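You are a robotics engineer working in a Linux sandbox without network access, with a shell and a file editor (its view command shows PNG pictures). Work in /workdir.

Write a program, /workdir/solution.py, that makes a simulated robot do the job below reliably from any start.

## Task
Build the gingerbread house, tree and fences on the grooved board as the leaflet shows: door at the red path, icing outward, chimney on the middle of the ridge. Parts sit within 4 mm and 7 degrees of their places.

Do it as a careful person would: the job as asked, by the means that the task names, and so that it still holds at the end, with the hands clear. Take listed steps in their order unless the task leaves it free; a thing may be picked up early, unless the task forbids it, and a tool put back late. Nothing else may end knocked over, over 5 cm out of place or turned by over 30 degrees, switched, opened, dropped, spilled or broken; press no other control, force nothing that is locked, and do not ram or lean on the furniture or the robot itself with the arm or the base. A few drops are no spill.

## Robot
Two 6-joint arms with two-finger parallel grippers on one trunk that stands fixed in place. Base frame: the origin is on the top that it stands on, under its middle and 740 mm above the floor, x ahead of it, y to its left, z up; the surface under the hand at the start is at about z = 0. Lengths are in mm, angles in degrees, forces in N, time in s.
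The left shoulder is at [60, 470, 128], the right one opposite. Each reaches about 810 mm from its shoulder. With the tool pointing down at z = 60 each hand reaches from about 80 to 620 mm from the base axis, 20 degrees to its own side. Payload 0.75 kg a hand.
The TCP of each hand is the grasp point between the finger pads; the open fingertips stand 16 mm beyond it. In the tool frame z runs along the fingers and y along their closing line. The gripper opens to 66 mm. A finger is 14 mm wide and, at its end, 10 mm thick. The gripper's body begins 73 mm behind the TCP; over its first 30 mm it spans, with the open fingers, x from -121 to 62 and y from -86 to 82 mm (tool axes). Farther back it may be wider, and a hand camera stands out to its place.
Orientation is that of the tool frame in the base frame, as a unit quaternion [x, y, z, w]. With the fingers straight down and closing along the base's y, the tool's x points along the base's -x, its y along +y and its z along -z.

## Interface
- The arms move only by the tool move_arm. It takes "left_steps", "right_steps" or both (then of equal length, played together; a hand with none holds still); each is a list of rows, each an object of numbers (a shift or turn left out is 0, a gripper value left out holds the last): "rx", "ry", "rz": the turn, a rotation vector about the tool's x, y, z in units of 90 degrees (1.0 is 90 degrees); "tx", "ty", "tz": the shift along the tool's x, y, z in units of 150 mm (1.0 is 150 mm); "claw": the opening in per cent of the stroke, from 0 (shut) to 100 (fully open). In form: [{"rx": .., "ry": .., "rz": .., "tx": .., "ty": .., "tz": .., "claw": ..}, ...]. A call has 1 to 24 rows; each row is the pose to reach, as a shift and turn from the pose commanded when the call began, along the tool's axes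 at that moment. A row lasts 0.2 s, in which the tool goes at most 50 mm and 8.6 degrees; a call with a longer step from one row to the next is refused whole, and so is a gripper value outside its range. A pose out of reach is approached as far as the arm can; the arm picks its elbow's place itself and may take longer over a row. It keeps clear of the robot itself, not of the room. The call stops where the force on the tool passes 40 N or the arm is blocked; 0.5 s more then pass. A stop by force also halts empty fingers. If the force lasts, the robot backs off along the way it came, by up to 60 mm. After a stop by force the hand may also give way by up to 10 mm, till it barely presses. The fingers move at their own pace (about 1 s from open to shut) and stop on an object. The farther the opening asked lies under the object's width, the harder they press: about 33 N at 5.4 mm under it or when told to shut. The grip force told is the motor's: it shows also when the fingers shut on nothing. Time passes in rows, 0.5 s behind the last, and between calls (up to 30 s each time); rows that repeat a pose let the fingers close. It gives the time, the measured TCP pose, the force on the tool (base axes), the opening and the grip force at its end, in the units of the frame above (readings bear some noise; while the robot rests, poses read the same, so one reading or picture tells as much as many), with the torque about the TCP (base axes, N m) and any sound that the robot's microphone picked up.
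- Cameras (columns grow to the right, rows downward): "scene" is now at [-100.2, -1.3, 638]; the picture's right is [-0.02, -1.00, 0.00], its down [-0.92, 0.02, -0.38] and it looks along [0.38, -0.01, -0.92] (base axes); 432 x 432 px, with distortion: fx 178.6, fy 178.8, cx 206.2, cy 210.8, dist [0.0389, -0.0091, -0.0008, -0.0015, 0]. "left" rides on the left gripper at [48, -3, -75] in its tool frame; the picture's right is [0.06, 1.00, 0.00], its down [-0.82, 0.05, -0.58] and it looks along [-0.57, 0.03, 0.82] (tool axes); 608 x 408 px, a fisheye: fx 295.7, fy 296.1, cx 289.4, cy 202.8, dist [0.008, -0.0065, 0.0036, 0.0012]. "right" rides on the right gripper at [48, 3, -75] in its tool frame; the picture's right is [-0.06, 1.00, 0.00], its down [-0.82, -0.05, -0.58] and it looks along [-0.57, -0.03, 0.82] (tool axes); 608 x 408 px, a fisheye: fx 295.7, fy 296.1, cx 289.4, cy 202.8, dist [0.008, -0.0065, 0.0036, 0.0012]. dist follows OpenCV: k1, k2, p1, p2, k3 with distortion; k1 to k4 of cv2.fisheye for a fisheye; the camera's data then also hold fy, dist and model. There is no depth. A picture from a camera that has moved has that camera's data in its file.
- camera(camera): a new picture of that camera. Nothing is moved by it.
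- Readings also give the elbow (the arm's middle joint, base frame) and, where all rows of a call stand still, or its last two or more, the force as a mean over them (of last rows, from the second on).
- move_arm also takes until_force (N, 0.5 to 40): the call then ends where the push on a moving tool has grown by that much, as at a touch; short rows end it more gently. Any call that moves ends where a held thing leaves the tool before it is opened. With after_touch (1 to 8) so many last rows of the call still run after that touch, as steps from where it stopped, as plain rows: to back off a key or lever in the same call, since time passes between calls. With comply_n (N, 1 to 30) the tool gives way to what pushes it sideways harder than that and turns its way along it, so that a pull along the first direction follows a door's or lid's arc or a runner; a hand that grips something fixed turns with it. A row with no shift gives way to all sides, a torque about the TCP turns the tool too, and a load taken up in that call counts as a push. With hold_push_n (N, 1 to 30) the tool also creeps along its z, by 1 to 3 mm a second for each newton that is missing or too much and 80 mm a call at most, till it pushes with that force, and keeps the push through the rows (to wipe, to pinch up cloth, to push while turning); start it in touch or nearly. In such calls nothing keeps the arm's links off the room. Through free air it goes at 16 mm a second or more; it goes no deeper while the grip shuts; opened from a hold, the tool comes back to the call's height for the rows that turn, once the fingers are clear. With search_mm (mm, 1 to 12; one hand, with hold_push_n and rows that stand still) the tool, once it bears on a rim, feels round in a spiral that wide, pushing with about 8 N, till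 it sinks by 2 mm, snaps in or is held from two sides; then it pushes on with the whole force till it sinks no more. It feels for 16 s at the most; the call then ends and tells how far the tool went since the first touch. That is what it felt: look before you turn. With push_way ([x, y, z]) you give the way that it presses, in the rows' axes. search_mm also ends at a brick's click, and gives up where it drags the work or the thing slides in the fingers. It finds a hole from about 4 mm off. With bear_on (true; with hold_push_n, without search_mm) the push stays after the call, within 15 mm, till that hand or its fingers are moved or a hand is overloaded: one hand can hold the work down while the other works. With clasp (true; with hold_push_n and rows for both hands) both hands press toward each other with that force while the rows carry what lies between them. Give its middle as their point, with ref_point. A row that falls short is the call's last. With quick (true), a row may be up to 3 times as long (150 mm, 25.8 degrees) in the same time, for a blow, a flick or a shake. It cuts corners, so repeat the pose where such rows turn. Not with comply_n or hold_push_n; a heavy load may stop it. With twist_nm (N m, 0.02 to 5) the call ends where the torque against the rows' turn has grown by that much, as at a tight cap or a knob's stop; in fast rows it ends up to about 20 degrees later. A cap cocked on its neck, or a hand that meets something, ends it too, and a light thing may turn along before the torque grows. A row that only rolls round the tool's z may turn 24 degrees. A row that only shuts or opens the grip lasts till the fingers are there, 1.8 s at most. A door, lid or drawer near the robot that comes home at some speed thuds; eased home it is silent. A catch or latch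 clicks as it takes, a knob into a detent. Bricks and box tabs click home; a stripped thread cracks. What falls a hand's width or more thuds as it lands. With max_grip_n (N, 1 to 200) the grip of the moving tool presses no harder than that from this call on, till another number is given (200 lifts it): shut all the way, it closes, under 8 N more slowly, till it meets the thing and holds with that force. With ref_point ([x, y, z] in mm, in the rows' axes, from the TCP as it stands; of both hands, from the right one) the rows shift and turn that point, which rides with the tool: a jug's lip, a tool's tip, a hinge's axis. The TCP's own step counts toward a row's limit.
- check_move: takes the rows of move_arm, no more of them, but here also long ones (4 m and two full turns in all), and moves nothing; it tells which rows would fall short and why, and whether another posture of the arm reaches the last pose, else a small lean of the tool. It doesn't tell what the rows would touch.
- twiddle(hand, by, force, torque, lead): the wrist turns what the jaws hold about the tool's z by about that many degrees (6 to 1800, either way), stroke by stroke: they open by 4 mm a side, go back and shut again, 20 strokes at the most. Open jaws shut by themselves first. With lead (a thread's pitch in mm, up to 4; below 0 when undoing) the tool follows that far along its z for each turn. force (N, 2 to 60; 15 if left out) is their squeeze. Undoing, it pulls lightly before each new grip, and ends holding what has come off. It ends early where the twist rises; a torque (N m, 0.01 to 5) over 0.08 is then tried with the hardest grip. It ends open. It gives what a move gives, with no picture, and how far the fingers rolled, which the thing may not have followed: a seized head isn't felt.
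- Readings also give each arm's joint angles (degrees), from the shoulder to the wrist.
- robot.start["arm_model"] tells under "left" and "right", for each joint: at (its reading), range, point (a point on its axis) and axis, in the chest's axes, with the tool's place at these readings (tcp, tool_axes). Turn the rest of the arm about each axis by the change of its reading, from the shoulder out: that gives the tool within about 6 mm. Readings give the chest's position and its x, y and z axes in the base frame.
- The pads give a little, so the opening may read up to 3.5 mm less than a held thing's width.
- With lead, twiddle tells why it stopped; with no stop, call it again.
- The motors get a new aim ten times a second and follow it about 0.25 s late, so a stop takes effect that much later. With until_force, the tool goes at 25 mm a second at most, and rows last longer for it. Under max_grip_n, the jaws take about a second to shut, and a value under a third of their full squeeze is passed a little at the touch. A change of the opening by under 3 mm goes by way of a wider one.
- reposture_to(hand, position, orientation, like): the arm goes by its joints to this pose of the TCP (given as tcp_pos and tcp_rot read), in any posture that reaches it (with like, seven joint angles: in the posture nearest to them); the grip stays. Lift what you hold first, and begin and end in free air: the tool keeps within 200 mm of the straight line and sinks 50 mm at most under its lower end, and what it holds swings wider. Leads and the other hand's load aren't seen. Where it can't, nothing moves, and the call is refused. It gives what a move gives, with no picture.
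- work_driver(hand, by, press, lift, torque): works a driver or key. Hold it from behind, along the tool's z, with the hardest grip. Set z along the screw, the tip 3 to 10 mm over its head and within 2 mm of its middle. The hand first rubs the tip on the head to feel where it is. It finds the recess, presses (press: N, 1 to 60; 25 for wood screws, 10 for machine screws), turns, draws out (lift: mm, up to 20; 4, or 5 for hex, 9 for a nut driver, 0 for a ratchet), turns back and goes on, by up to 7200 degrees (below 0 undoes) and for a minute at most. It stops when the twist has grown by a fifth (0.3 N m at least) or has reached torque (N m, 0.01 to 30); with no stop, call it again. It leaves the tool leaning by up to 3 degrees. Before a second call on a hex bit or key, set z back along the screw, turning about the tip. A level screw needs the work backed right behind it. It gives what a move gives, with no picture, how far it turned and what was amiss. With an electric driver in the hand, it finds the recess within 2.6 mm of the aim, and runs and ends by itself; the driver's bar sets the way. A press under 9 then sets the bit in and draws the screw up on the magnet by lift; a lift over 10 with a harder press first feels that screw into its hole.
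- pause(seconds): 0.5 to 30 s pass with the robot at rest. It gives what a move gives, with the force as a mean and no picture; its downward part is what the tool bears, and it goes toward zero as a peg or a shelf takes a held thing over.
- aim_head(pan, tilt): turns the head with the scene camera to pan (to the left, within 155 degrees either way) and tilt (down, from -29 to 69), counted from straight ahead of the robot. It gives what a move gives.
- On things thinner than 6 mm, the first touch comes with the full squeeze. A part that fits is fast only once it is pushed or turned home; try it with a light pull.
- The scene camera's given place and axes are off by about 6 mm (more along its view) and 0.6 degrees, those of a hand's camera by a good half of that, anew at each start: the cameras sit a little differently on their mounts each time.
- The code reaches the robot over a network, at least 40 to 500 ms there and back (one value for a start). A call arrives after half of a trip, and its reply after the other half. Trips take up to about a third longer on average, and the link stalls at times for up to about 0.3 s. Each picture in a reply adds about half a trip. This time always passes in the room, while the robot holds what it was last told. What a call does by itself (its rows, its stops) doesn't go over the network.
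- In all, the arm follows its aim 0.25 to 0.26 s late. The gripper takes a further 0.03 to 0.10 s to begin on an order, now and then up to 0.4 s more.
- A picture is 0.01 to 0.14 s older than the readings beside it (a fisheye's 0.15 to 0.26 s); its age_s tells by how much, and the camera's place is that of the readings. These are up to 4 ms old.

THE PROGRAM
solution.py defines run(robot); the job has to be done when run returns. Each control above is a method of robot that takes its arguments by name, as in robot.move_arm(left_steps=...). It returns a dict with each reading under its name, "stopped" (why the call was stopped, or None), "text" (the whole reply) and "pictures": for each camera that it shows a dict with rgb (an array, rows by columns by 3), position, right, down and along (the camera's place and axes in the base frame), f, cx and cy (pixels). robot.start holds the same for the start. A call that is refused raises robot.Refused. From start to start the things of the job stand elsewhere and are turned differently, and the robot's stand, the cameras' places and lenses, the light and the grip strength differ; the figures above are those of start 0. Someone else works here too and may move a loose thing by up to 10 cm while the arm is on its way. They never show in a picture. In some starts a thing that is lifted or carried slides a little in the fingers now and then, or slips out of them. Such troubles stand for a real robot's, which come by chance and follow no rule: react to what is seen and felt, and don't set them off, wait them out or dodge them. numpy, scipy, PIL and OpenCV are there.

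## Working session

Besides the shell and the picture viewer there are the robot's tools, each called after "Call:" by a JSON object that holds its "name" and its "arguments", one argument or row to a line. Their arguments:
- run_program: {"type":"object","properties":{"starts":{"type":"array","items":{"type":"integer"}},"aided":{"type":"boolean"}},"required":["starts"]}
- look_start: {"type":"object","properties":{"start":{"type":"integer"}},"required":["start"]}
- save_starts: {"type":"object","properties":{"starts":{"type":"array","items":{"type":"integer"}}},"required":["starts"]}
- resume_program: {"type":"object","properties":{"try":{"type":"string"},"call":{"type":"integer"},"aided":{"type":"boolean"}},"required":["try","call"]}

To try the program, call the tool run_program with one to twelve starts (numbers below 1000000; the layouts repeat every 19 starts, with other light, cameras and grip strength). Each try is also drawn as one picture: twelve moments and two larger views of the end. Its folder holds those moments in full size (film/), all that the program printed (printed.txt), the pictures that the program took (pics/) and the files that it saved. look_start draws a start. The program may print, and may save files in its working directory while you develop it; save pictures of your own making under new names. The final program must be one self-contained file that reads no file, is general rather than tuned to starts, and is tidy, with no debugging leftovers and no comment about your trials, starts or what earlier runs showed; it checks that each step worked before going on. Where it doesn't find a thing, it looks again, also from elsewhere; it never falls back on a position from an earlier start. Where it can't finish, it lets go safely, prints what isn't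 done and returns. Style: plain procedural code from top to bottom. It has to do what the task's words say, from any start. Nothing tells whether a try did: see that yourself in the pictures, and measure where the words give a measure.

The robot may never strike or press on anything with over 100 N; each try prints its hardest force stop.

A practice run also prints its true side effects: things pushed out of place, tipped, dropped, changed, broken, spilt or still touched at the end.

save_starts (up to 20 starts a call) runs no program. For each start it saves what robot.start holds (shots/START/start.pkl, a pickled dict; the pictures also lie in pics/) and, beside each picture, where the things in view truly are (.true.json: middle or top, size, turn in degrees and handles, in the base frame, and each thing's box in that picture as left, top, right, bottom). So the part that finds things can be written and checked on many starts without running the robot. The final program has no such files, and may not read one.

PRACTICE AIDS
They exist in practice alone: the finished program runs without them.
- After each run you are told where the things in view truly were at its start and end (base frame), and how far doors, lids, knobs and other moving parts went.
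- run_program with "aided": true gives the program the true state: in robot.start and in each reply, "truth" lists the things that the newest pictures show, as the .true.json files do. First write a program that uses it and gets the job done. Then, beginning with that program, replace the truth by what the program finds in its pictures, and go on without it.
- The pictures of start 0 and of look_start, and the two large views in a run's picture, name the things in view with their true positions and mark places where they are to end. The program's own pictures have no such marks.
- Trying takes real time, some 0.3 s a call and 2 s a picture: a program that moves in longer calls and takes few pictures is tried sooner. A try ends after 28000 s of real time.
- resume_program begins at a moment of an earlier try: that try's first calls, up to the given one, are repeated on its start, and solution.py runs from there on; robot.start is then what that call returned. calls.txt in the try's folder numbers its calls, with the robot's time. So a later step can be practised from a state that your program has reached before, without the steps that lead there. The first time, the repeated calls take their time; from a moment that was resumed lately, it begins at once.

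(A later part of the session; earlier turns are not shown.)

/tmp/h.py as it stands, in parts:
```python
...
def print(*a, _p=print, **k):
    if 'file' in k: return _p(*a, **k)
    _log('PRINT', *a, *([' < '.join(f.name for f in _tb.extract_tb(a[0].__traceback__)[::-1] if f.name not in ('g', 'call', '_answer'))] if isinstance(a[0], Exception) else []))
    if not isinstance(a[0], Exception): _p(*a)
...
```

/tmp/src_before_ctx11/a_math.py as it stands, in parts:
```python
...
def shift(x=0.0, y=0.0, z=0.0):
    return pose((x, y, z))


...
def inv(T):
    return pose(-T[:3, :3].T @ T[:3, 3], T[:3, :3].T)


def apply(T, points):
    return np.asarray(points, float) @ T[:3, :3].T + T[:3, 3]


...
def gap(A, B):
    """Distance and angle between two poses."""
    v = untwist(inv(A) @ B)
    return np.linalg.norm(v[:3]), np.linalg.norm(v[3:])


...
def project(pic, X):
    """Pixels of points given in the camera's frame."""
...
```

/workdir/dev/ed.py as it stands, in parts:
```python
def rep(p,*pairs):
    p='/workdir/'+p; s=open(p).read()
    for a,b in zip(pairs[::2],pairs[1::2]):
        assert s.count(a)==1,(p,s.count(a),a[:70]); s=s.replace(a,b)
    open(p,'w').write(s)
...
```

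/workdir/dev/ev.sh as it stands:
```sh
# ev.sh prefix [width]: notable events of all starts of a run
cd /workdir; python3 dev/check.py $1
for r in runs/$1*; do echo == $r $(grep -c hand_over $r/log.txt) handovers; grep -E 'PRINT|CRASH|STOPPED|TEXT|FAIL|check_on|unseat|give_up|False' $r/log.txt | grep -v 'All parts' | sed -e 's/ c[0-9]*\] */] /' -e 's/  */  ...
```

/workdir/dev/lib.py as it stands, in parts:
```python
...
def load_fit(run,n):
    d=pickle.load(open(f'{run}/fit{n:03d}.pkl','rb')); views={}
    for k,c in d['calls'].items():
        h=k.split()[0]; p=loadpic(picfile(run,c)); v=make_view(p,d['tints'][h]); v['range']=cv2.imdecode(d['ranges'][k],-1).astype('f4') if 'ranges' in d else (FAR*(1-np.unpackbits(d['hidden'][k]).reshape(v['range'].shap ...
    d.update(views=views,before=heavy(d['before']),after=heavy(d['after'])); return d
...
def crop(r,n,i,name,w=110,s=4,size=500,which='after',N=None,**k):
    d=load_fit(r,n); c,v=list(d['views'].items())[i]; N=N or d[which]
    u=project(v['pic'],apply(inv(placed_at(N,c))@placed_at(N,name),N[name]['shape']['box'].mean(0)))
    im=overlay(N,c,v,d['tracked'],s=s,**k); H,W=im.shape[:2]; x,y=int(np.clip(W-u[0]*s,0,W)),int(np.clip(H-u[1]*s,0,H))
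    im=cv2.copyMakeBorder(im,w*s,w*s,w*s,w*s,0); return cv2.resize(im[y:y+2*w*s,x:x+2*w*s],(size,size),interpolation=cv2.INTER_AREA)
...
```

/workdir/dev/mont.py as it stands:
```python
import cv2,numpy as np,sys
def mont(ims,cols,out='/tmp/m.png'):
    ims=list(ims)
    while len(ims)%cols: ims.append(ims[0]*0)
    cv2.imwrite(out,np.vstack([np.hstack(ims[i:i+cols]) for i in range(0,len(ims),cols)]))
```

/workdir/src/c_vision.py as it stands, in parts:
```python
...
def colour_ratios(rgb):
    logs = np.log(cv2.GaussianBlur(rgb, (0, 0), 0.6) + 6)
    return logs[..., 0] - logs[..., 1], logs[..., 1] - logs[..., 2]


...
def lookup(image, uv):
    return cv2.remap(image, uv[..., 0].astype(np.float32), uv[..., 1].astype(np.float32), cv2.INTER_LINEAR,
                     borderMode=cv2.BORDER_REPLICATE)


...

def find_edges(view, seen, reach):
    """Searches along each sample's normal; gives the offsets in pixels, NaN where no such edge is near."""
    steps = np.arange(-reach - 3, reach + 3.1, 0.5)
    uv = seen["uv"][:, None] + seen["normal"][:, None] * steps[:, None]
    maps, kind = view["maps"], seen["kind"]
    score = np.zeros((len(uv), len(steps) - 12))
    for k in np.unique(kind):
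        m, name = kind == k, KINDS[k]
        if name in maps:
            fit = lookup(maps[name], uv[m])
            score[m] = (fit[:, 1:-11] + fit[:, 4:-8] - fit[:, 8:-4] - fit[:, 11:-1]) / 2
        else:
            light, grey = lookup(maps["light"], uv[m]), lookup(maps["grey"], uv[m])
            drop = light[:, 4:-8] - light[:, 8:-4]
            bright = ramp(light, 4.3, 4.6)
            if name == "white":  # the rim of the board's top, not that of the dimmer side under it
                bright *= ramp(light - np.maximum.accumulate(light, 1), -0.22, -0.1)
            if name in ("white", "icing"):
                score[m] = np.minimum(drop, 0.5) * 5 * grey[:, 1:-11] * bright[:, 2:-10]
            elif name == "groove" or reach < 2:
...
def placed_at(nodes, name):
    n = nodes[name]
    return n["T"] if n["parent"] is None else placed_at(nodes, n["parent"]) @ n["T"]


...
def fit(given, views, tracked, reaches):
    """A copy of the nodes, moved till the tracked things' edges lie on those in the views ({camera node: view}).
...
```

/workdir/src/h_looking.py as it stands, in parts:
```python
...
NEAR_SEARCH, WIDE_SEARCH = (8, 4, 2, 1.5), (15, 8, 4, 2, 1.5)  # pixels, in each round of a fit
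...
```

```bash
cd /workdir; sh dev/ev.sh 030 170 12
```

```text
030_start193 [574 t1276 c256] 1.0/1 2.0/1 0.7/1 1.1/1 1.0/1 2.1/1 1.4/1 1.7/1 1.7/2 1.1/0 1.1/0 troubles 0
030_start196 [706 t1932 c412] 1.0/0 1.0/0 0.6/0 0.9/0 2.0/1 2.0/1 2.0/0 0.1/1 1.5/0 0.7/0 0.6/0 troubles 2
030_start198 [544 t1190 c340] 0.9/0 1.2/0 0.5/0 0.8/0 1.2/1 0.5/1 1.0/0 0.6/1 0.6/0 1.0/0 1.3/0 troubles 2
030_start199 [479 t1142 c259] 0.6/0 1.2/0 0.7/0 0.8/0 1.3/1 0.5/1 1.2/0 0.8/1 0.8/1 1.4/0 1.1/0 troubles 0
030_start201 [568 t1240 c265] 1.3/0 0.8/0 0.6/0 0.9/0 1.7/1 0.9/1 1.3/0 0.2/0 0.2/2 1.4/0 0.9/0 troubles 0
030_start202 [511 t1163 c250] 0.6/0 1.2/0 1.3/1 0.4/0 1.0/1 1.1/1 0.5/0 0.6/0 0.6/1 1.4/0 1.1/0 troubles 0
030_start203 [528 t1138 c252] 0.7/0 0.7/0 0.3/0 0.4/0 1.9/1 0.7/1 0.5/0 0.9/1 0.9/0 0.9/0 0.9/0 troubles 0 gingchi@325 [0, 0, 0, -23] gingchi@333 [1, 0, -3, 358]
030_start204 [503 t1038 c220] 1.4/0 0.8/0 0.9/0 1.1/0 1.9/1 1.4/1 2.1/0 1.3/0 1.3/1 1.2/0 2.2/1 troubles 0
== runs/030_start193 3 handovers
== runs/030_start196 9 handovers
[502 t1296] fit#88 FAIL x14 r+l uptr 29/63 bo 74/75 ch 111/117 doga 52/67 wiga 36/37 fiwa 18/21 sewa 5/6 firo 8/8 sero 107/118 lotr 49/75 | board spot[-1. -0.3 -0.2 0. 0.
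[502 t1296] PRINT the pictures don't show the upper tree where it should be best_fit < best_fit < observe < place
[520 t1383] fit#91 FAIL x14 r+l uptr 28/61 bo 73/74 ch 113/118 doga 52/67 wiga 34/35 fiwa 14/20 sewa 5/6 firo 7/7 sero 109/117 lotr 50/75 | board spot[-0.9 -0.8 -0.3 0. 0
[520 t1383] PRINT the pictures don't show the upper tree where it should be best_fit < best_fit < observe < place
== runs/030_start198 1 handovers
[210 t495] sink left second wall -> False [-2.8 -3.3 -2.2 0.1 -0.2 0.1] rocks 2
[314 t682] PRINT no grasp brings the chimney to its place plan_carry
[325 t739] PRINT no grasp brings the chimney to its place plan_carry
== runs/030_start199 0 handovers
[213 t591] sink left second wall -> False [ 0.1 -4.1 -2.7 -0.4 -0.5 -0.8] rocks 2
== runs/030_start201 3 handovers
[167 t448] sink left first wall -> False [ 2. -1.5 38.1 -1.3 -0.1 0.6] rocks 2
== runs/030_start202 3 handovers
== runs/030_start203 0 handovers
[211 t536] sink left second wall -> False [-2.5 -0.7 27.8 -0.7 0.8 -0. ] rocks 2
== runs/030_start204 0 handovers
```

```bash
cd /workdir; awk -F'[][ ]' '$2>=290 && $2<=372' runs/030_start198/log.txt | sed -e 's/  */ /g' | cut -c1-190 | grep -v settle | head -70
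```

```text
[293 t639 c160] fit#58 OK x1 r+l sero 89/98 bo 195/216 doga 25/25 wiga 27/31 fiwa 0/0 sewa 13/15 firo 0/0 | board spot[ 0. -0.3 -0.3 0. -0.1 0.1] left[ 0.2 -0. -0. -0.1 0. 0. ] grip[-0.2 -0.
[295 t642 c160] sink right second roof -> True [ 1. -0.5 0.7 0.1 -0.4 0.1] rocks 0
[297 t642 c161] fit#59 OK x1 r+l sero 87/93 bo 199/219 doga 26/26 wiga 27/32 fiwa 0/0 sewa 21/22 firo 11/11 | board spot[-0. -0.1 -0.4 0. -0. 0. ] left[ 0.1 -0. 0.2 -0. 0. 0. ] grip[-0. 0. 0
[297 t642 c161] misplacement second roof 1.3 mm 0.3 deg [ 1.1 -0.5 0.8 -0.1 -0.3 0.1] drift [-0. -0.6 -0.9]
[297 t642 c161] let_go right second roof
[299 t644 c161] set_opening right -> 37.0 reads 37.3
[302 t647 c161] fit#60 OK x1 l+r sero 93/98 bo 205/226 doga 26/29 wiga 33/35 fiwa 0/0 sewa 29/30 firo 24/25 | board spot[-0.8 2.3 1. 0.2 0.1 -0.4] second roof[-0.2 1.1 -0. 0.4 0.2 0.4] right
[302 t647 c161] misplacement second roof 1.3 mm 0.6 deg [ 0.9 0.7 0.8 0.4 -0. 0.5] drift [-0. -0.7 -0.9]
[302 t647 c169] plan_carry chimney -> right cost 1.6 relay tcp [ 0. 12. 38.] z [-0. -1. -0.]
[302 t647 c169] pick right chimney
[306 t671 c170] set_opening right -> 57.0 reads 57.6
[307 t671 c170] fit#61 OK x1 r ch 104/108 | chimney spot[-2.8 -0.3 1.3 -0.2 -0.1 0.4]
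[309 t674 c170] fit#62 OK x1 r ch 104/108 | chimney spot[ 0.2 -0.7 2.5 -0.3 -0.1 -0.1]
[313 t680 c170] set_opening right -> 0.0 reads 35.7
[314 t682 c206] TROUBLE in plan_carry chimney : no grasp brings the chimney to its place
[314 t682 c206] PRINT no grasp brings the chimney to its place plan_carry < carry_on < carry_on < build_in < persist
[314 t682 c206] recover chimney
[315 t713 c206] set_opening right -> 0.0 reads 35.7
[315 t713 c206] retreat left
[316 t713 c206] retreat right
[319 t719 c215] survey -> board [214. 19.] -14 roof rack [ 264. -274.] -88 wall rack [258. 256.] -86 leaflet [ 518. -280.] -81 heap [502. 146.] 45
[319 t719 c215] check_grip right chimney
[319 t719 c215] viewpoints left right -> [(3.67, 16.4), (3.67, 16.5), (3.74, 16.0)]
[323 t735 c216] fit#63 OK x1 l+r ch 116/134 | right[ 1.7 -2.4 -2. 0. 0.1 -0. ] grip[ 0.4 0.1 1.9 0.1 2.5 -0.1]
[323 t735 c216] find board
[323 t735 c216] look_closely board
[323 t735 c216] viewpoints left eye -> [(0.59, 2.8), (0.76, 2.9), (0.77, 3.3)]
[325 t739 c220] fit#64 OK x1 l bo 200/217 doga 5/8 wiga 16/17 fiwa 1/5 sewa 40/40 firo 19/29 sero 9/10 | board spot[ 1.2 -2.1 -0.2 -0.4 -0.3 0.1]
[325 t739 c259] TROUBLE in plan_carry chimney : no grasp brings the chimney to its place
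[325 t739 c259] PRINT no grasp brings the chimney to its place plan_carry < carry_on < carry_on < build_in < persist
[325 t739 c259] recover chimney
[326 t770 c259] set_opening right -> 0.0 reads 35.7
[326 t770 c259] retreat left
[327 t771 c259] retreat right
[330 t776 c269] survey -> board [215. 17.] -14 roof rack [ 264. -274.] -88 wall rack [258. 256.] -86 leaflet [ 518. -280.] -81 heap [502. 149.] 131
[330 t776 c269] check_grip right chimney
[330 t776 c270] viewpoints left right -> [(3.57, 15.9), (3.54, 16.4), (3.7, 16.4)]
[333 t792 c270] fit#65 OK x1 l+r ch 130/149 | right[ 3.2 -0.7 1.5 0. 0.1 -0. ] grip[-0.1 0.1 0.3 0. -0. 0.1]
[333 t792 c270] find board
[333 t792 c270] look_closely board
[333 t792 c270] viewpoints left eye -> [(0.59, 2.6), (0.64, 2.9), (0.7, 4.5)]
[335 t796 c274] fit#66 OK x1 l bo 201/217 doga 4/11 wiga 3/9 fiwa 0/5 sewa 36/37 firo 20/28 sero 9/9 | board spot[ 0.2 0.3 -0.1 -0.3 -0.2 0. ]
[335 t796 c280] plan_carry chimney -> right cost 7.3 relay tcp [ 0.1 13.4 37.8] z [-0. -1. -0.]
[335 t796 c280] hand_over right chimney
[338 t821 c280] check_grip right chimney
[338 t821 c281] viewpoints left right -> [(2.81, 8.6), (2.81, 9.3), (2.82, 9.4)]
[342 t829 c281] fit#67 OK x1 l+r ch 202/212 | right[2.4 0.7 4.6 0. 0.1 0. ] grip[-0.4 0. 0.5 0.1 0.4 0.1]
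[343 t830 c281] set_opening left -> 42.6 reads 43.0
[346 t837 c282] fit#68 OK x1 l ch 24/30 | right[-0.5 -0.1 -0.5 -0. -0. -0. ] grip[-1.1 -0. -1.1 -0.1 -0.1 -0.1]
[349 t842 c282] set_opening left -> 0.0 reads 23.2
[349 t842 c282] let_go right chimney
[351 t843 c282] set_opening right -> 57.0 reads 57.0
[352 t846 c282] retreat right
[356 t860 c283] plan_carry chimney -> left cost 1.1 goal tcp [ 0.6 0. 49.7] z [ 0. 0. -1.]
[356 t860 c283] place left chimney
[358 t867 c286] viewpoints right board -> [(2.09, 10.8), (2.67, 10.5), (2.74, 9.8)]
[360 t876 c287] set_opening right -> 66.0 reads 66.0
[360 t876 c287] watch_place left chimney -> 2
[362 t876 c287] fit#69 OK x1 l+r ch 53/55 bo 204/227 doga 27/31 wiga 2/5 fiwa 0/0 sewa 14/14 firo 74/111 sero 116/123 | board spot[-0.1 2.2 -1.1 0.3 -0.1 -0.1] right[ 0. 0. 1.4 -0.3 -0.2 0.2
[365 t879 c288] fit#70 OK x1 l+r ch 81/86 bo 174/189 doga 25/28 wiga 2/2 fiwa 4/4 sewa 14/14 firo 32/34 sero 95/99 | board spot[-0.6 -1.2 -0.8 0.3 0. 0.1] right[-0.3 -0.7 -0.7 0.1 0.1 0.1] g
[369 t883 c288] fit#71 OK x1 l+r ch 43/48 bo 157/168 doga 23/27 wiga 1/2 fiwa 0/0 sewa 14/14 firo 16/17 sero 92/94 | board spot[-0.8 -0.6 -0.7 0.3 0.1 0. ] right[ 0.2 -0.5 -0.8 -0. 0.1 0. ] 
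```

```bash
cd /workdir; awk -F'[][ ]' '$2>=440 && $2<=600' runs/030_start196/log.txt | sed -e 's/  */ /g' -e 's/ bo [0-9].*lotr/ .. lotr/' | cut -c1-230 | grep -v -E 'settle|set_opening|viewpoints|retreat|let_go' | head -70
```

```text
[441 t1150 c202] fit#76 OK x1 r+l ch 26/28 bo 177/186 doga 50/61 wiga 21/24 fiwa 17/17 sewa 6/13 firo 84/91 sero 59/67 | board spot[-0.4 -0.4 -0.3 0.1 -0. 0. ] left[ 0. 0.2 0.6 0. -0. -0. ] grip[ 0. -0.1 -0.1 0.1 -0.1 0.1]
[445 t1158 c202] sink right chimney -> True [ 1.2 -0.8 0.6 -0.1 -0.3 -0.3] rocks 0
[447 t1158 c202] fit#77 OK x1 r+l ch 24/26 bo 172/180 doga 48/59 wiga 21/23 fiwa 14/17 sewa 6/13 firo 82/88 sero 58/66 | board spot[ 0. -0.3 -0.2 0.1 -0.1 -0. ] left[ 0. -0. 0.4 -0. -0. 0. ] grip[ 0. -0. -0. -0.1 0. 0.1]
[447 t1158 c202] misplacement chimney 1.4 mm 0.5 deg [ 1.1 -1. 0.5 -0. -0.4 -0.3] drift [-0.4 0.2 -0.4]
[452 t1165 c203] fit#78 OK x1 l+r ch 85/90 bo 236/253 doga 48/67 wiga 22/23 fiwa 14/14 sewa 7/19 firo 80/93 sero 68/80 | board spot[-0.6 2.1 -0.5 0.3 0.1 0.2] chimney[-0.6 -0.3 -0.1 -0.4 0.2 -0. ] right[-0.6 -1.6 0.2 0.1 -0.1 -0.3
[452 t1165 c203] misplacement chimney 1.3 mm 0.6 deg [ 0.5 -1.4 0.3 -0.4 -0.2 -0.4] drift [-0.5 0.4 -0.5]
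[452 t1165 c204] plan_carry lower tree -> right cost 1.7 goal tcp [-10. 0. 45.1] z [ 0. 0. -1.]
[452 t1165 c204] pick right lower tree
[458 t1189 c205] fit#79 OK x1 r lotr 31/32 rora 73/74 uptr 43/44 fife 31/42 sefe 0/0 | roof rack spot[-1.3 0.1 -0.3 0. 0. 0.4] lower tree[ 0.1 -0. 0. -0.1 0. 0. ]
[460 t1192 c206] fit#80 OK x1 r lotr 31/32 rora 54/54 uptr 47/48 fife 29/30 sefe 0/0 | roof rack spot[ 0.2 -0.5 -0. 0.1 -0.1 -0.2] lower tree[ 0.1 0. -0.1 -0.1 -0. -0. ]
[463 t1200 c206] plan_carry lower tree -> right cost 1.1 goal tcp [-10.1 0. 46.4] z [-0. 0. -1.]
[463 t1200 c206] place right lower tree
[468 t1225 c210] watch_place right lower tree -> 2
[470 t1225 c210] fit#81 OK x1 r+l lotr 60/73 bo 285/294 ch 73/80 doga 9/11 wiga 25/26 fiwa 0/0 sewa 3/7 firo 2/2 sero 16/22 | board spot[ 0.3 -2.6 -0.1 0. -0.1 -0.2] left[-1.5 0. 1. 0.1 0. 0.1] grip[ 0.1 0.1 -1. -0.2 0.3 0.1]
[473 t1229 c211] fit#82 OK x1 r+l lotr 54/69 bo 229/234 ch 77/84 doga 23/24 wiga 39/41 fiwa 0/0 sewa 5/7 firo 3/3 sero 10/12 | board spot[ 0.2 1. 0.8 0.1 -0.1 -0. ] left[ 0.4 0.2 -0.9 0. 0.2 -0.1] grip[ 0.3 0. -0.2 -0. -0. 0.1]
[477 t1235 c211] fit#83 OK x1 r+l lotr 51/68 bo 204/211 ch 79/84 doga 26/31 wiga 37/44 fiwa 0/0 sewa 3/6 firo 2/2 sero 6/8 | board spot[ 0.1 0. 0.5 0.2 -0. -0. ] left[ 0.5 0.4 0.5 -0. 0.1 -0.2] grip[ 0.2 0. -0. -0.1 -0.1 -0.1]
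[479 t1240 c212] sink right lower tree -> True [ 0.9 0.8 -5.1 1. -0.6 -0.1] rocks 0
[481 t1244 c212] sink right lower tree -> True [-0.4 0.3 -0.3 0. 0.2 0.3] rocks 0
[483 t1244 c212] fit#84 OK x1 r+l lotr 33/50 bo 187/193 ch 78/86 doga 21/26 wiga 26/40 fiwa 0/0 sewa 2/6 firo 2/2 sero 0/2 | board spot[-0.1 -0.3 0.3 0.1 0.1 -0.1] left[ 0.5 0.6 0.7 0.1 0.1 -0.1] grip[-0.3 -0. -0. 0. -0.1 -0. ]
[483 t1244 c212] misplacement lower tree 0.3 mm 0.5 deg [-0.2 0.1 -0.3 -0.1 0.2 0.4] drift [0. 0. 0.]
[488 t1251 c213] fit#85 OK x1 l+r lotr 81/107 bo 216/221 ch 79/86 doga 24/26 wiga 30/32 fiwa 0/0 sewa 1/5 firo 2/2 sero 11/13 | board spot[ 1. 0. 3.6 -0.2 -0.3 0.1] lower tree[-0. 0.1 -0.1 0. -0.4 -0. ] right[ 0.7 -0.2 -3.2 -0.2 0
[488 t1251 c213] misplacement lower tree 0.6 mm 0.4 deg [-0.3 0.2 -0.4 -0. -0.2 0.4] drift [0. 0. 0.]
[488 t1251 c214] plan_carry upper tree -> right cost 3.6 goal tcp [-20.8 0. 31.6] z [ 0.3 0. -0.9]
[488 t1251 c214] pick right upper tree
[492 t1267 c215] fit#86 OK x1 r uptr 77/85 rora 115/115 fife 0/0 sefe 30/33 | roof rack spot[ 0.3 0.5 -0.4 0. -0.1 0.1] upper tree[ 0.2 0. -0. 0. 0. -0.1]
[494 t1270 c215] fit#87 OK x1 r uptr 47/51 rora 79/79 fife 0/0 sefe 36/43 | roof rack spot[-0.1 0.2 -0.1 0. -0.1 -0. ] upper tree[ 0.1 0.1 -0.1 0.1 -0. -0. ]
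[497 t1278 c215] plan_carry upper tree -> right cost 1.2 goal tcp [-21.6 -0. 32.6] z [ 0.3 0. -0.9]
[497 t1278 c215] place right upper tree
[500 t1296 c222] watch_place right upper tree -> 2
[502 t1296 c234] fit#88 FAIL x14 r+l uptr 29/63 .. lotr 49/75 | board spot[-1. -0.3 -0.2 0. 0.2 0. ] left[ 0.2 1.3 0.7 -0.2 -0.1 0. ] grip[-0.3 0.3 -0.4 0.1 -0.1 0.3]
[502 t1296 c234] TROUBLE in place right upper tree : the pictures don't show the upper tree where it should be
[502 t1296 c234] PRINT the pictures don't show the upper tree where it should be best_fit < best_fit < observe < place < carry_on < carry_on < build_in < persist
[502 t1296 c234] recover upper tree
[508 t1322 c248] survey -> board [293. -36.] -173 roof rack [ 319. -307.] -91 wall rack [304. 217.] -78 leaflet [ 576. -278.] -89 heap [550. 102.] -32
[508 t1322 c248] check_grip right upper tree
[512 t1346 c249] fit#89 OK x1 l+r uptr 64/89 | right[ 1.5 0.1 -0. 0. -0. -0. ] grip[-0.2 0.3 -0.3 0. 0. 0.3]
[512 t1346 c249] find board
[512 t1346 c249] look_closely board
[514 t1352 c256] fit#90 OK x1 l .. lotr 48/66 | board spot[-0.2 0.3 -0.3 0.1 -0.1 0. ]
[514 t1352 c256] plan_carry upper tree -> right cost 1.3 goal tcp [-21.2 0.3 32.4] z [ 0.3 -0. -0.9]
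[514 t1352 c256] place right upper tree
[518 t1383 c262] watch_place right upper tree -> 2
[520 t1383 c272] fit#91 FAIL x14 r+l uptr 28/61 .. lotr 50/75 | board spot[-0.9 -0.8 -0.3 0. 0.2 -0. ] left[ 0.4 1.1 1.5 -0. -0.1 0. ] grip[-0. 0. -0.3 0. -0.2 0.1]
[520 t1383 c272] TROUBLE in place right upper tree : the pictures don't show the upper tree where it should be
[520 t1383 c272] PRINT the pictures don't show the upper tree where it should be best_fit < best_fit < observe < place < carry_on < carry_on < build_in < persist
[520 t1383 c272] recover upper tree
[526 t1408 c282] survey -> board [293. -36.] -173 roof rack [ 319. -307.] -91 wall rack [304. 217.] -78 leaflet [ 576. -278.] -89 heap [550. 105.] 1
[526 t1408 c282] check_grip right upper tree
[530 t1428 c284] fit#92 OK x14 l+r uptr 66/94 | right[ 1.6 0.1 0.4 0. -0. -0. ] grip[-0. -0.1 0.2 0. -0. -0. ]
[530 t1428 c284] find board
[530 t1428 c284] look_closely board
[532 t1434 c291] fit#93 OK x1 l .. lotr 49/60 | board spot[-0.3 -0.6 0.3 0. -0.1 -0. ]
[532 t1434 c291] plan_carry upper tree -> right cost 1.3 goal tcp [-21.3 0.2 32.6] z [ 0.3 -0. -0.9]
[532 t1434 c291] place right upper tree
[535 t1463 c297] watch_place right upper tree -> 2
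[537 t1463 c308] fit#94 OK x14 r+l uptr 30/62 .. lotr 46/75 | board spot[-0.4 -0.3 0.4 0. 0.2 -0.1] left[-0.2 1.2 0.6 -0.1 -0.1 0.1] grip[-0. 0.1 -0.2 -0.1 -0.1 0.1]
[540 t1477 c318] fit#95 OK x14 r+l uptr 38/66 .. lotr 48/71 | board spot[0. 1.5 0.9 0.1 0.2 0.1] left[ 0.7 -0.5 -0.5 0. 0. 0. ] grip[-0. -0.1 0.4 -0.1 0.2 0. ]
[543 t1491 c328] fit#96 OK x14 r+l uptr 30/59 .. lotr 51/68 | board spot[-0.1 -0.4 -0.2 0.1 0.1 0. ] left[ 0.7 0.6 1.6 -0. 0. 0.1] grip[ 0.1 0.1 -0.2 -0. -0. 0. ]
[549 t1512 c328] sink right upper tree -> True [ 1.7 0.4 -5.3 -0.4 -1.3 0.1] rocks 0
[552 t1514 c338] fit#97 OK x14 r+l uptr 28/48 .. lotr 29/43 | board spot[-0.2 -0. -0. -0. 0.1 0. ] left[0.4 0.1 0.9 0.1 0. 0. ] grip[-0. 0. -0.1 0.1 -0.1 -0.1]
[554 t1528 c338] sink right upper tree -> True [ 1.6 -1.1 -7.4 -0.5 -0.6 0. ] rocks 0
[558 t1536 c338] sink right upper tree -> True [-0.6 -0.1 -0.5 0.1 0.2 0.1] rocks 0
[560 t1536 c338] fit#98 OK x1 r+l uptr 16/18 .. lotr 18/20 | board spot[-0.2 0.3 -0.2 -0. 0. -0. ] left[0.5 0. 0.5 0.1 0. 0. ] grip[-0. -0.1 -0. 0.1 -0. -0. ]
[560 t1536 c338] misplacement upper tree 0.8 mm 0.3 deg [ 0.6 0.2 -0.2 0.1 0.2 0.2] drift [-1.2 0.7 -0.4]
[565 t1544 c339] fit#99 OK x1 l+r uptr 59/66 .. lotr 32/42 | board spot[1.3 0.3 3.1 0.1 0.1 0.1] upper tree[ 0.1 -0. 0.1 0.6 -0.4 -0.2] right[ 0.8 -1. -3.3 0.1 -0. -0.1]
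[565 t1544 c339] misplacement upper tree 0.7 mm 0.7 deg [ 0.9 0.6 -0.1 0.7 -0.2 -0.1] drift [-1.3 0.3 -0.4]
[565 t1544 c339] find roof rack
[565 t1544 c339] look_closely roof rack
[570 t1564 c346] fit#100 OK x1 r rora 93/93 fife 1/15 sefe 38/39 | roof rack spot[-0. -0.9 -0. -0.2 -0.1 -0. ]
[570 t1564 c349] plan_carry first fence -> right cost 6.4 relay tcp [20. 0. 35.6] z [ 0. 0. -1.]
```

```bash
cd /workdir; cat dev/lib.py | cut -c1-260; cat dev/see.py | head -20; ls runs/030_start198/state03*
```

```text
import glob,pickle,json,sys,time
for _f in sorted(glob.glob('/workdir/src/*.py')): exec(compile(open(_f).read(),_f,'exec'))
sys.path.insert(0,'/workdir/dev')
from mont import mont
np.set_printoptions(suppress=True,linewidth=220,precision=2)
def loadpic(f):
    p=json.load(open(f.replace('.png','.json'))); p['rgb']=cv2.imread(f)[:,:,::-1].copy(); return p
def overlay(nodes,cam,view,tracked,s=2,reach=1.5,allpts=False):
    im=cv2.resize(np.ascontiguousarray(view['pic']['rgb'][:,:,::-1]),None,fx=s,fy=s,interpolation=cv2.INTER_CUBIC)
    im=(255*(im/255.)**.75).astype('u1')
    cs,_=cv2.findContours(cv2.resize((view['range']<FAR).astype('u1'),None,fx=s,fy=s,interpolation=0),cv2.RETR_LIST,cv2.CHAIN_APPROX_NONE); cv2.drawContours(im,cs,-1,(255,128,0),1)
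    things=[(n['shape'],placed_at(nodes,k)) for k,n in nodes.items() if n['shape']]
    for k in tracked:
        if allpts:
            for u in project(view['pic'],apply(inv(placed_at(nodes,cam))@placed_at(nodes,k),nodes[k]['shape']['edges'][:,:3])):
                cv2.circle(im,tuple(((u+.5)*s-.5).round().astype(int)),0,(255,255,0),-1)
        se=visible_edges(view,placed_at(nodes,cam),nodes[k]['shape'],placed_at(nodes,k),things)
        if not len(se['P']): continue
        o=find_edges(view,se,reach)
        for u,oo in zip(se['uv'],o):
            cv2.circle(im,tuple(((u+.5)*s-.5).round().astype(int)),1,(0,0,255) if np.isnan(oo) else (0,255,0) if abs(oo)<.5 else (0,255,255),-1)
    return np.ascontiguousarray(im[::-1,::-1])
def tcp(r,h): return pose(r[h+'_tcp_pos'],Rotation.from_quat(r[h+'_tcp_rot']).as_matrix())
def truth(s):
    return json.load(open(f'/workdir/shots/{s%19}/pics/000_scene.true.json'))['things']
def tpose(t,z=None):
    return shift(t['centre'][0],t['centre'][1],t['foot_top_z'][1] if z is None else z)@turn(z=t['yaw'])
def tget(tr,n): return [t for t in tr if n in t['name']]
def heavy(nodes): return {k:{**n,'shape':MODELS.get(n['shape'])} for k,n in nodes.items()}
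def load_state(f):
    d=pickle.load(open(f,'rb')); WORLD.clear(); WORLD.update(heavy(d['world'])); import os
    for h in HANDS: ARMS[h]=dict(d['arms'][h],lens=loadpic(f'/workdir/shots/0/pics/000_{h}.png'))
    return d
def load_fit(run,n):
    d=pickle.load(open(f'{run}/fit{n:03d}.pkl','rb')); views={}
    for k,c in d['calls'].items():
        h=k.split()[0]; p=loadpic(picfile(run,c)); v=make_view(p,d['tints'][h]); v['range']=cv2.imdecode(d['ranges'][k],-1).astype('f4') if 'ranges' in d else (FAR*(1-np.unpackbits(d['hidden'][k]).reshape(v['range'].shape))).astype('f4'); views[k]=v
    d.update(views=views,before=heavy(d['before']),after=heavy(d['after'])); return d
def show_fit(run,n,s=1.5,which='after',**k):
    d=load_fit(run,n); return [overlay(d[which],c,v,d['tracked'],s=s,**k) for c,v in d['views'].items()]
def picfile(run,c):
    cams=[int(l.split()[0]) for l in open(run+'/calls.txt') if l.split()[-1]=='camera' and l[0].isdigit()]
    fs=sorted((f for f in glob.glob(run+'/pics/*.png') if not f.split('/')[-1].startswith('000')),key=lambda f:int(f.split('/')[-1].split('_')[0]))
    return fs[cams[-len(fs):].index(c)]
def crop(r,n,i,name,w=110,s=4,size=500,which='after',N=None,**k):
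    d=load_fit(r,n); c,v=list(d['views'].items())[i]; N=N or d[which]
    u=project(v['pic'],apply(inv(placed_at(N,c))@placed_at(N,name),N[name]['shape']['box'].mean(0)))
    im=overlay(N,c,v,d['tracked'],s=s,**k); H,W=im.shape[:2]; x,y=int(np.clip(W-u[0]*s,0,W)),int(np.clip(H-u[1]*s,0,H))
    im=cv2.copyMakeBorder(im,w*s,w*s,w*s,w*s,0); return cv2.resize(im[y:y+2*w*s,x:x+2*w*s],(size,size),interpolation=cv2.INTER_AREA)
def load_view(f):
    d=pickle.load(open(f,'rb')); p=dict(d['pic'],rgb=cv2.imdecode(d['png'],-1)); v=make_view(p,d['tint']); v['range']=cv2.imdecode(d['rng'],-1).astype('f4')
    WORLD.clear(); WORLD.update(heavy(d['world'])); return {d['eye']:v},d
# see.py cols scale run:fit[:index[:before]] ...
exec(open('/workdir/dev/lib.py').read())
ims=[]
for a in sys.argv[3:]:
    a=a.split(':'); r=glob.glob('/workdir/runs/'+a[0].replace('_','_start'))[0]
    l=show_fit(r,int(a[1]),s=float(sys.argv[2]),allpts=True,which='before' if len(a)>3 else 'after')
    l=[l[int(a[2])]] if len(a)>2 and a[2] else l
    for i in l: cv2.putText(i,':'.join(a),(5,20),0,.6,(0,255,255),2)
    ims+=l
mont(ims,int(sys.argv[1]))
runs/030_start198/state0302.pkl
runs/030_start198/state0314.pkl
runs/030_start198/state0323.pkl
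runs/030_start198/state0325.pkl
runs/030_start198/state0333.pkl
runs/030_start198/state0335.pkl
runs/030_start198/state0356.pkl
runs/030_start198/state0382.pkl
runs/030_start198/state0386.pkl
runs/030_start198/state0395.pkl
```

```bash
cd /workdir; rm -f /tmp/m.png; cat > /tmp/a.py <<'EOF'
exec(open('/workdir/dev/lib.py').read())
r='runs/030_start196'
mont([crop(r,88,0,'upper tree',w=110,s=4,size=600),crop(r,88,1,'upper tree',w=110,s=4,size=600),crop(r,95,0,'upper tree',w=110,s=4,size=600),crop(r,95,1,'upper tree',w=110,s=4,size=600)],2)
EOF
python3 /tmp/a.py
```

```text
(no output)
```

View /tmp/m.png

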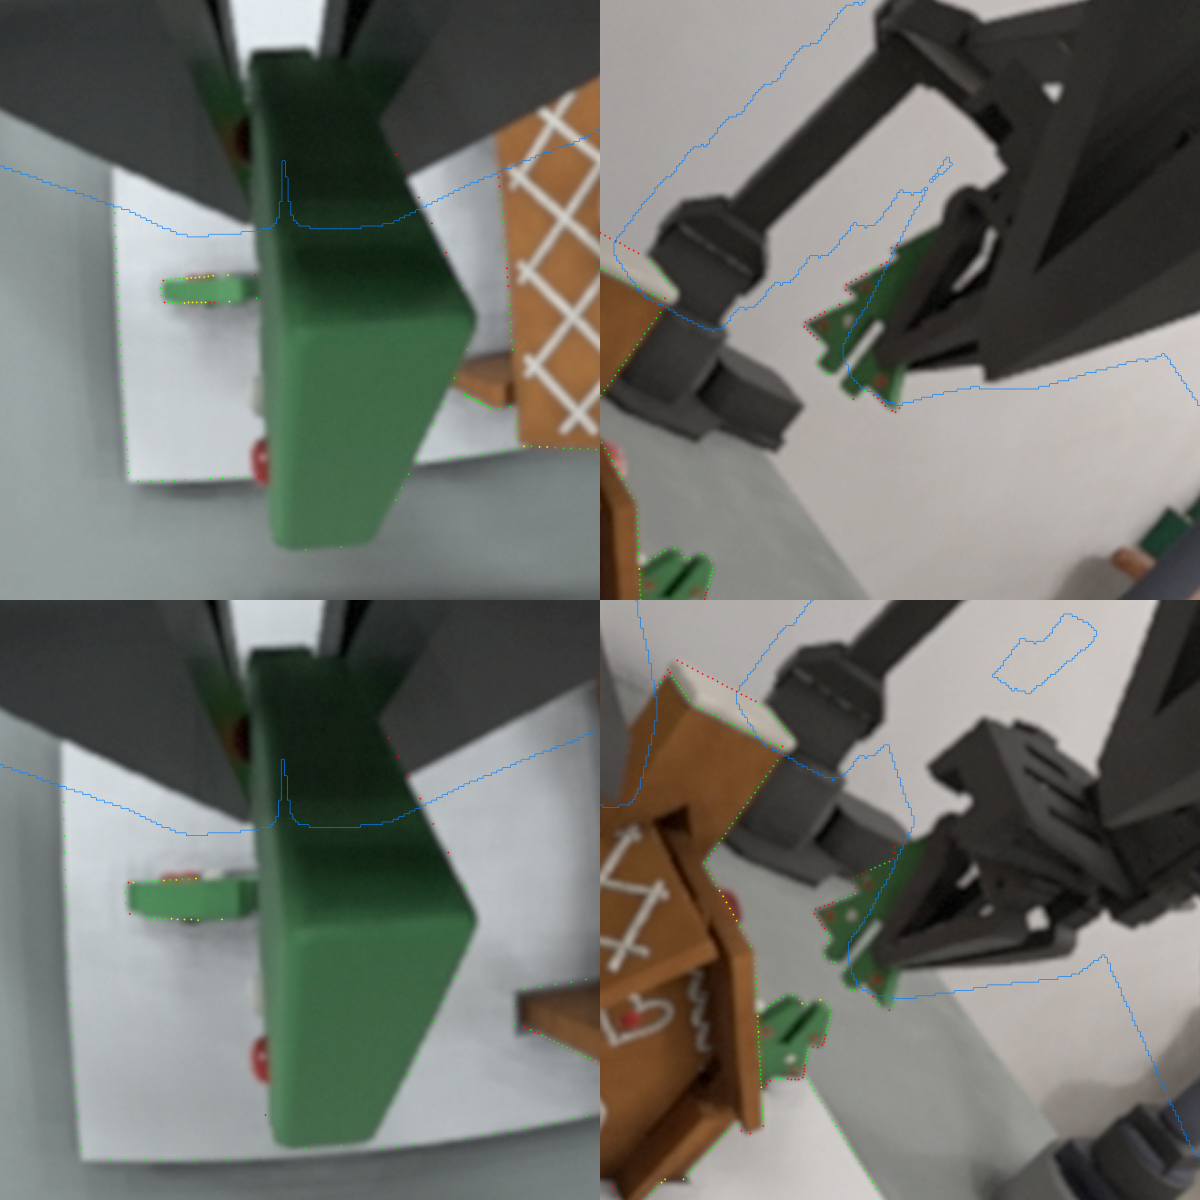

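```bash
cd /workdir; rm -f /tmp/m.png; cat > /tmp/a.py <<'EOF'
exec(open('/workdir/dev/lib.py').read())
r='runs/030_start196'; ims=[]
for n,i in ((88,1),(95,1)):
    d=load_fit(r,n); c,v=list(d['views'].items())[i]; N=d['after']
    for name in ('upper tree','lower tree')[:1+(n==95)]:
        u=project(v['pic'],apply(inv(placed_at(N,c))@placed_at(N,name),N[name]['shape']['box'].mean(0))).astype(int); w=36
        a,b=colour_ratios(v['rgb']); t=d['tints'][c.split()[0]]; a-=t[0]; b-=t[1]
        sl=np.s_[max(u[1]-w,0):u[1]+w,u[0]-w:u[0]+w]
        for im in (v['rgb'][...,::-1],v['maps']['green']*255,v['maps']['grey']*255,128-a*250):
            im=im[sl].clip(0,255).astype('u1'); im=im if im.ndim==3 else cv2.cvtColor(im,cv2.COLOR_GRAY2BGR)
            ims.append(cv2.resize(np.ascontiguousarray(im[::-1,::-1]),(288,288),interpolation=0))
mont(ims,4)
EOF
python3 /tmp/a.py; cat dev/fitstat.py | head -30
```

```text
import re,sys,glob,numpy as np
R=[]
for f in sorted(sum((glob.glob(f'runs/{a}*/log.txt') for a in sys.argv[1:]),[])):
    for l in open(f):
        if 'fit#' in l:
            m=[(int(a),int(b)) for a,b in re.findall(r' (\d+)/(\d+)',l.split('|')[0])]; w=l.split(']',1)[1].split()
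            R.append((f.split('/')[1],w[0],w[1],w[2],w[3],w[4],m[0],tuple(np.sum(m[1:],0)) if m[1:] else (0,0)))
a=np.array([(r[6][0]+8)/max(r[6][1],1) for r in R]); b=np.array([(r[7][0]+8)/max(r[7][1],1) for r in R])
print(len(R),np.percentile(a,[1,3,5,10,25,50]).round(2),np.percentile(b,[1,3,5,10,25,50]).round(2))
for r,x,y in zip(R,a,b):
    if min(x,y)<0.72: print(*r[:6],'%d/%d %d/%d'%(*r[6],*r[7]))
```

View /tmp/m.png

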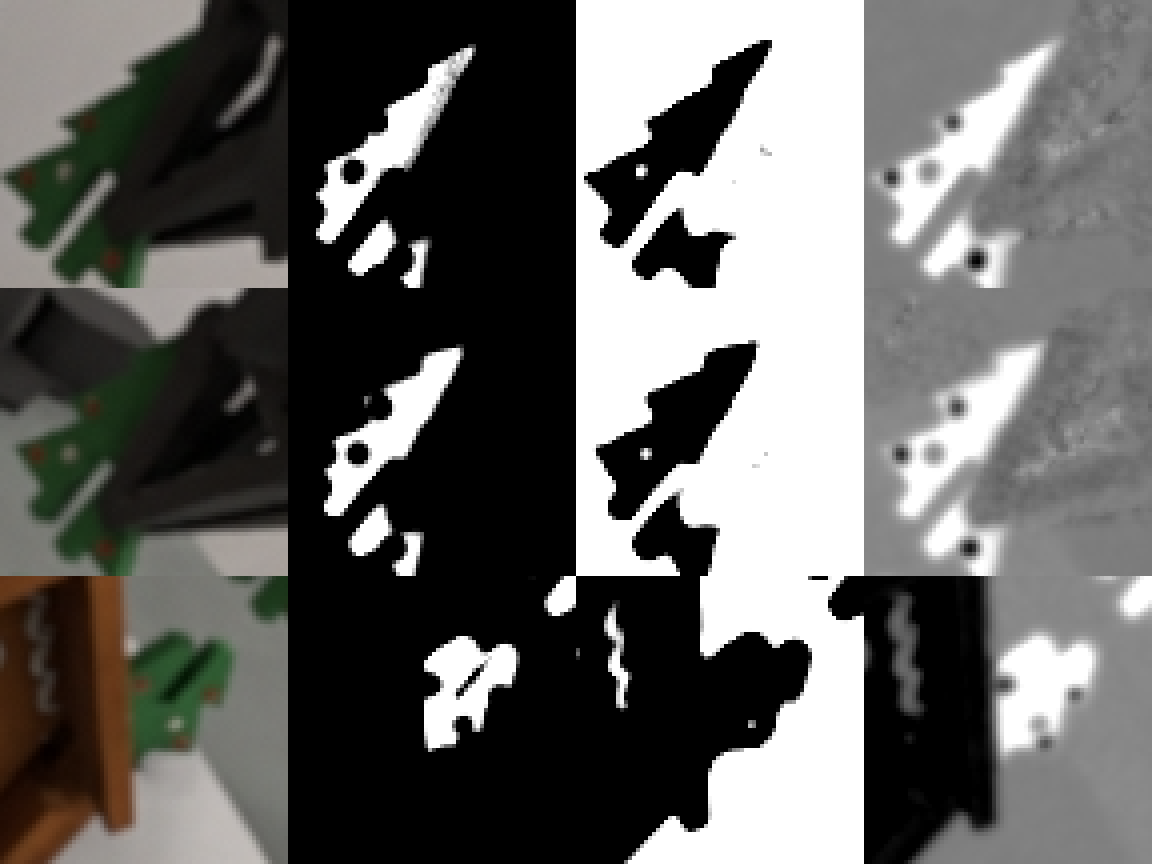

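```bash
cd /workdir; cat > /tmp/a.py <<'EOF'
exec(open('/workdir/dev/lib.py').read())
import re
def variant(v,k):
    m=dict(v['maps']); near=cv2.dilate(m['green'],cv2.getStructuringElement(cv2.MORPH_ELLIPSE,(13,13)))
    if k==1: m['green']=np.maximum(m['green'],near*(1-np.max([m[x] for x in('grey','ginger','wood')],0)))
    if k==2: m['green']=np.maximum(m['green'],near*(1-np.max([m[x] for x in('grey','ginger')],0)))
    return dict(v,maps=m)
R=[]
for r in sorted(glob.glob('runs/030*'))[::1]:
    ns=[int(re.search(r'fit#(\d+)',l).group(1)) for l in open(r+'/log.txt') if re.search(r'fit#\d+ \S+ \S+ \S+ (uptr|lotr)',l)]
    for n in ns[::2]:
        d=load_fit(r,n); name=d['tracked'][0]; row=[]; T0=None
        for k in (0,1,2):
            N=fit(d['before'],{c:variant(v,k) for c,v in d['views'].items()},d['tracked'],NEAR_SEARCH)
            T=inv(placed_at(N,d['tracked'][1]))@placed_at(N,name)@shift(z=35); T0=T if T0 is None else T0
            row+=[(N[name]['matched']+8)/N[name]['shown'],N[name]['matched'],gap(T0,T)[0]]
        R.append(row)
        if row[0]<0.8 or row[5]>0.5: print(r[-3:],n,name,np.array(row))
R=np.array(R); print(len(R)); print(np.percentile(R,[2,10,50,90],axis=0))
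EOF
time python3 /tmp/a.py
```

```text
Traceback (most recent call last):
  File "/tmp/a.py", line 15, in <module>
    T=inv(placed_at(N,d['tracked'][1]))@placed_at(N,name)@shift(z=35); T0=T if T0 is None else T0
                      ~~~~~~~~~~~~^^^
IndexError: list index out of range

real	0m16.368s
user	0m16.428s
sys	0m0.128s
```

```bash
cd /workdir; sed -i "s/placed_at(N,d\['tracked'\]\[1\])/placed_at(N,(d['tracked']+['left'])[1])/" /tmp/a.py; time python3 /tmp/a.py
```

```text
196 92 upper tree [ 0.79 66.    0.    0.97 84.    0.08  0.97 84.    0.11]
196 95 upper tree [ 0.7  38.    0.    0.92 53.    0.02  0.95 55.    0.03]
196 97 upper tree [ 0.75 28.    0.    0.98 40.    0.08  1.04 43.    0.09]
201 80 upper tree [ 1.06 49.    0.    0.86 48.    1.29  0.84 45.    1.29]
201 84 upper tree [ 1.04 46.    0.    0.87 38.    0.63  0.78 34.    0.73]
201 86 upper tree [ 1.04 72.    0.    0.96 66.    0.55  0.96 66.    0.55]
69
[[ 0.76 29.08  0.    0.86 32.    0.    0.26  5.    0.01]
 [ 0.89 38.8   0.    0.91 39.6   0.01  0.53  9.    0.03]
 [ 1.   59.    0.    1.01 63.    0.05  0.9  58.    0.11]
 [ 1.13 98.4   0.    1.13 93.8   0.2   1.04 90.4   0.73]]
real	1m29.744s
user	1m30.005s
sys	0m0.278s
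```

```bash
cd /workdir; cat > /tmp/e.py <<'EOF'
exec(open('dev/ed.py').read())
rep('src/c_vision.py',
"""            fit = lookup(maps[name], uv[m])
            score[m] = (fit[:, 1:-11] + fit[:, 4:-8] - fit[:, 8:-4] - fit[:, 11:-1]) / 2
""",
"""            score[m] = falling(lookup(maps[name], uv[m]))
            if name == "green" and reach < 3:  # near a tree's tips its ornaments blur into the green
                score[m] = np.maximum(score[m], -0.8 * falling(lookup(maps["grey"], uv[m])))
""",
"""def find_edges(view, seen, reach):""",
"""def falling(rows):
    return (rows[:, 1:-11] + rows[:, 4:-8] - rows[:, 8:-4] - rows[:, 11:-1]) / 2


def find_edges(view, seen, reach):""")
EOF
python3 /tmp/e.py
cat > /tmp/a.py <<'EOF'
exec(open('/workdir/dev/lib.py').read())
import re
R=[]
for r in sorted(glob.glob('runs/030*'))[::1]:
    ns=[int(re.search(r'fit#(\d+)',l).group(1)) for l in open(r+'/log.txt') if re.search(r'fit#\d+ \S+ \S+ \S+ (uptr|lotr)',l)]
    for n in ns[::2]+[88]*('196' in r):
        d=load_fit(r,n); name=d['tracked'][0]; row=[]; T0=None
        for N in (d['after'],fit(d['before'],d['views'],d['tracked'],NEAR_SEARCH)):
            T=inv(placed_at(N,(d['tracked']+['left'])[1]))@placed_at(N,name)@shift(z=35); T0=T if T0 is None else T0
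            row+=[(N[name]['matched']+8)/N[name]['shown'],N[name]['matched'],gap(T0,T)[0]]
        R.append(row)
        if row[0]<0.8 or row[5]>0.3: print(r[-3:],n,name,np.array(row))
R=np.array(R); print(len(R)); print(np.percentile(R,[2,10,50,90],axis=0))
EOF
python3 /tmp/a.py; python3 dev/fitstat.py 028 030
```

```text
196 92 upper tree [ 0.79 66.    0.    0.98 84.    0.07]
196 95 upper tree [ 0.7  38.    0.    0.99 58.    0.03]
196 97 upper tree [ 0.75 28.    0.    1.06 45.    0.09]
196 88 upper tree [ 0.59 29.    0.    0.91 50.    0.08]
198 87 upper tree [ 1.1  46.    0.    1.17 47.    0.37]
201 80 upper tree [ 1.07 50.    0.    1.02 50.    0.58]
70
[[  0.72  28.38   0.     0.91  31.38   0.  ]
 [  0.88  38.     0.     0.98  39.9    0.  ]
 [  1.    58.5    0.     1.05  63.5    0.03]
 [  1.13  98.2    0.     1.15 103.2    0.1 ]]
1684 [0.74 0.81 0.83 0.87 0.93 0.99] [0.78 0.82 0.84 0.87 0.91 0.95]
028_start134 fit#91 OK x14 r+l uptr 49/84 567/638
028_start134 fit#92 OK x14 r+l uptr 50/84 526/591
028_start134 fit#93 OK x14 r+l uptr 45/77 535/596
028_start134 fit#94 OK x14 r+l uptr 35/68 487/532
028_start138 fit#102 OK x2 l bo 173/182 215/324
028_start154 fit#17 OK x1 r ch 56/91 0/0
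028_start162 fit#20 OK x14 l+r doga 118/177 440/589
030_start196 fit#88 FAIL x14 r+l uptr 29/63 460/524
030_start196 fit#91 FAIL x14 r+l uptr 28/61 457/519
030_start196 fit#94 OK x14 r+l uptr 30/62 452/523
030_start196 fit#95 OK x14 r+l uptr 38/66 398/472
030_start196 fit#96 OK x14 r+l uptr 30/59 417/471
030_start201 fit#89 OK x14 l+r uptr 51/54 128/192
030_start201 fit#105 OK x2 l bo 158/167 247/375
030_start204 fit#14 OK x1 r rora 105/162 302/322
030_start204 fit#17 OK x1 r ch 56/89 0/0
```

```bash
cd /workdir; rm -f /tmp/m.png; cat > /tmp/a.py <<'EOF'
exec(open('/workdir/dev/lib.py').read())
mont([crop('runs/030_start201',105,0,'board',w=150,s=3,size=500),crop('runs/028_start138',102,0,'board',w=150,s=3,size=500),crop('runs/028_start162',20,0,'door gable',w=200,s=3,size=500),
crop('runs/030_start204',14,0,'roof rack',w=150,s=3,size=500),crop('runs/030_start204',17,0,'chimney',w=60,s=5,size=500),crop('runs/028_start154',17,0,'chimney',w=60,s=5,size=500)],3)
EOF
python3 /tmp/a.py; grep -h -E 'fit#105 ' runs/030_start201/log.txt | cut -c1-220;  grep -h -E 'fit#102 ' runs/028_start138/log.txt | cut -c1-220; grep -h -E 'fit#20 ' runs/028_start162/log.txt | cut -c1-220
```

```text
[560 t1205 c260]   fit#105 OK x2 l bo 158/167 ch 49/55 doga 41/70 wiga 19/24 fiwa 6/7 sewa 8/12 firo 5/6 sero 3/6 lotr 30/62 uptr 21/25 fife 29/51 sefe 36/57 | board spot[ 1.4  0.8  0.7  0.2 -0.1 -0.3]
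[524 t1373 c438]   fit#102 OK x2 l bo 173/182 ch 0/0 doga 47/77 wiga 23/24 fiwa 3/10 sewa 5/12 firo 0/0 sero 2/4 lotr 27/45 uptr 35/45 fife 40/55 sefe 33/52 | board spot[-1.   0.9  1.3 -0.1 -0.  -0.2]
[76 t377 c180]   fit#20 OK x14 l+r doga 118/177 bo 440/589 | board spot[ 0.9  1.2  0.2 -0.1 -0.2  0.1] right[-0.9 -0.1  0.7 -0.2  0.1 -0.2] grip[ 0.3  0.1  3.5 -0.1 -0.1  0.3]
```

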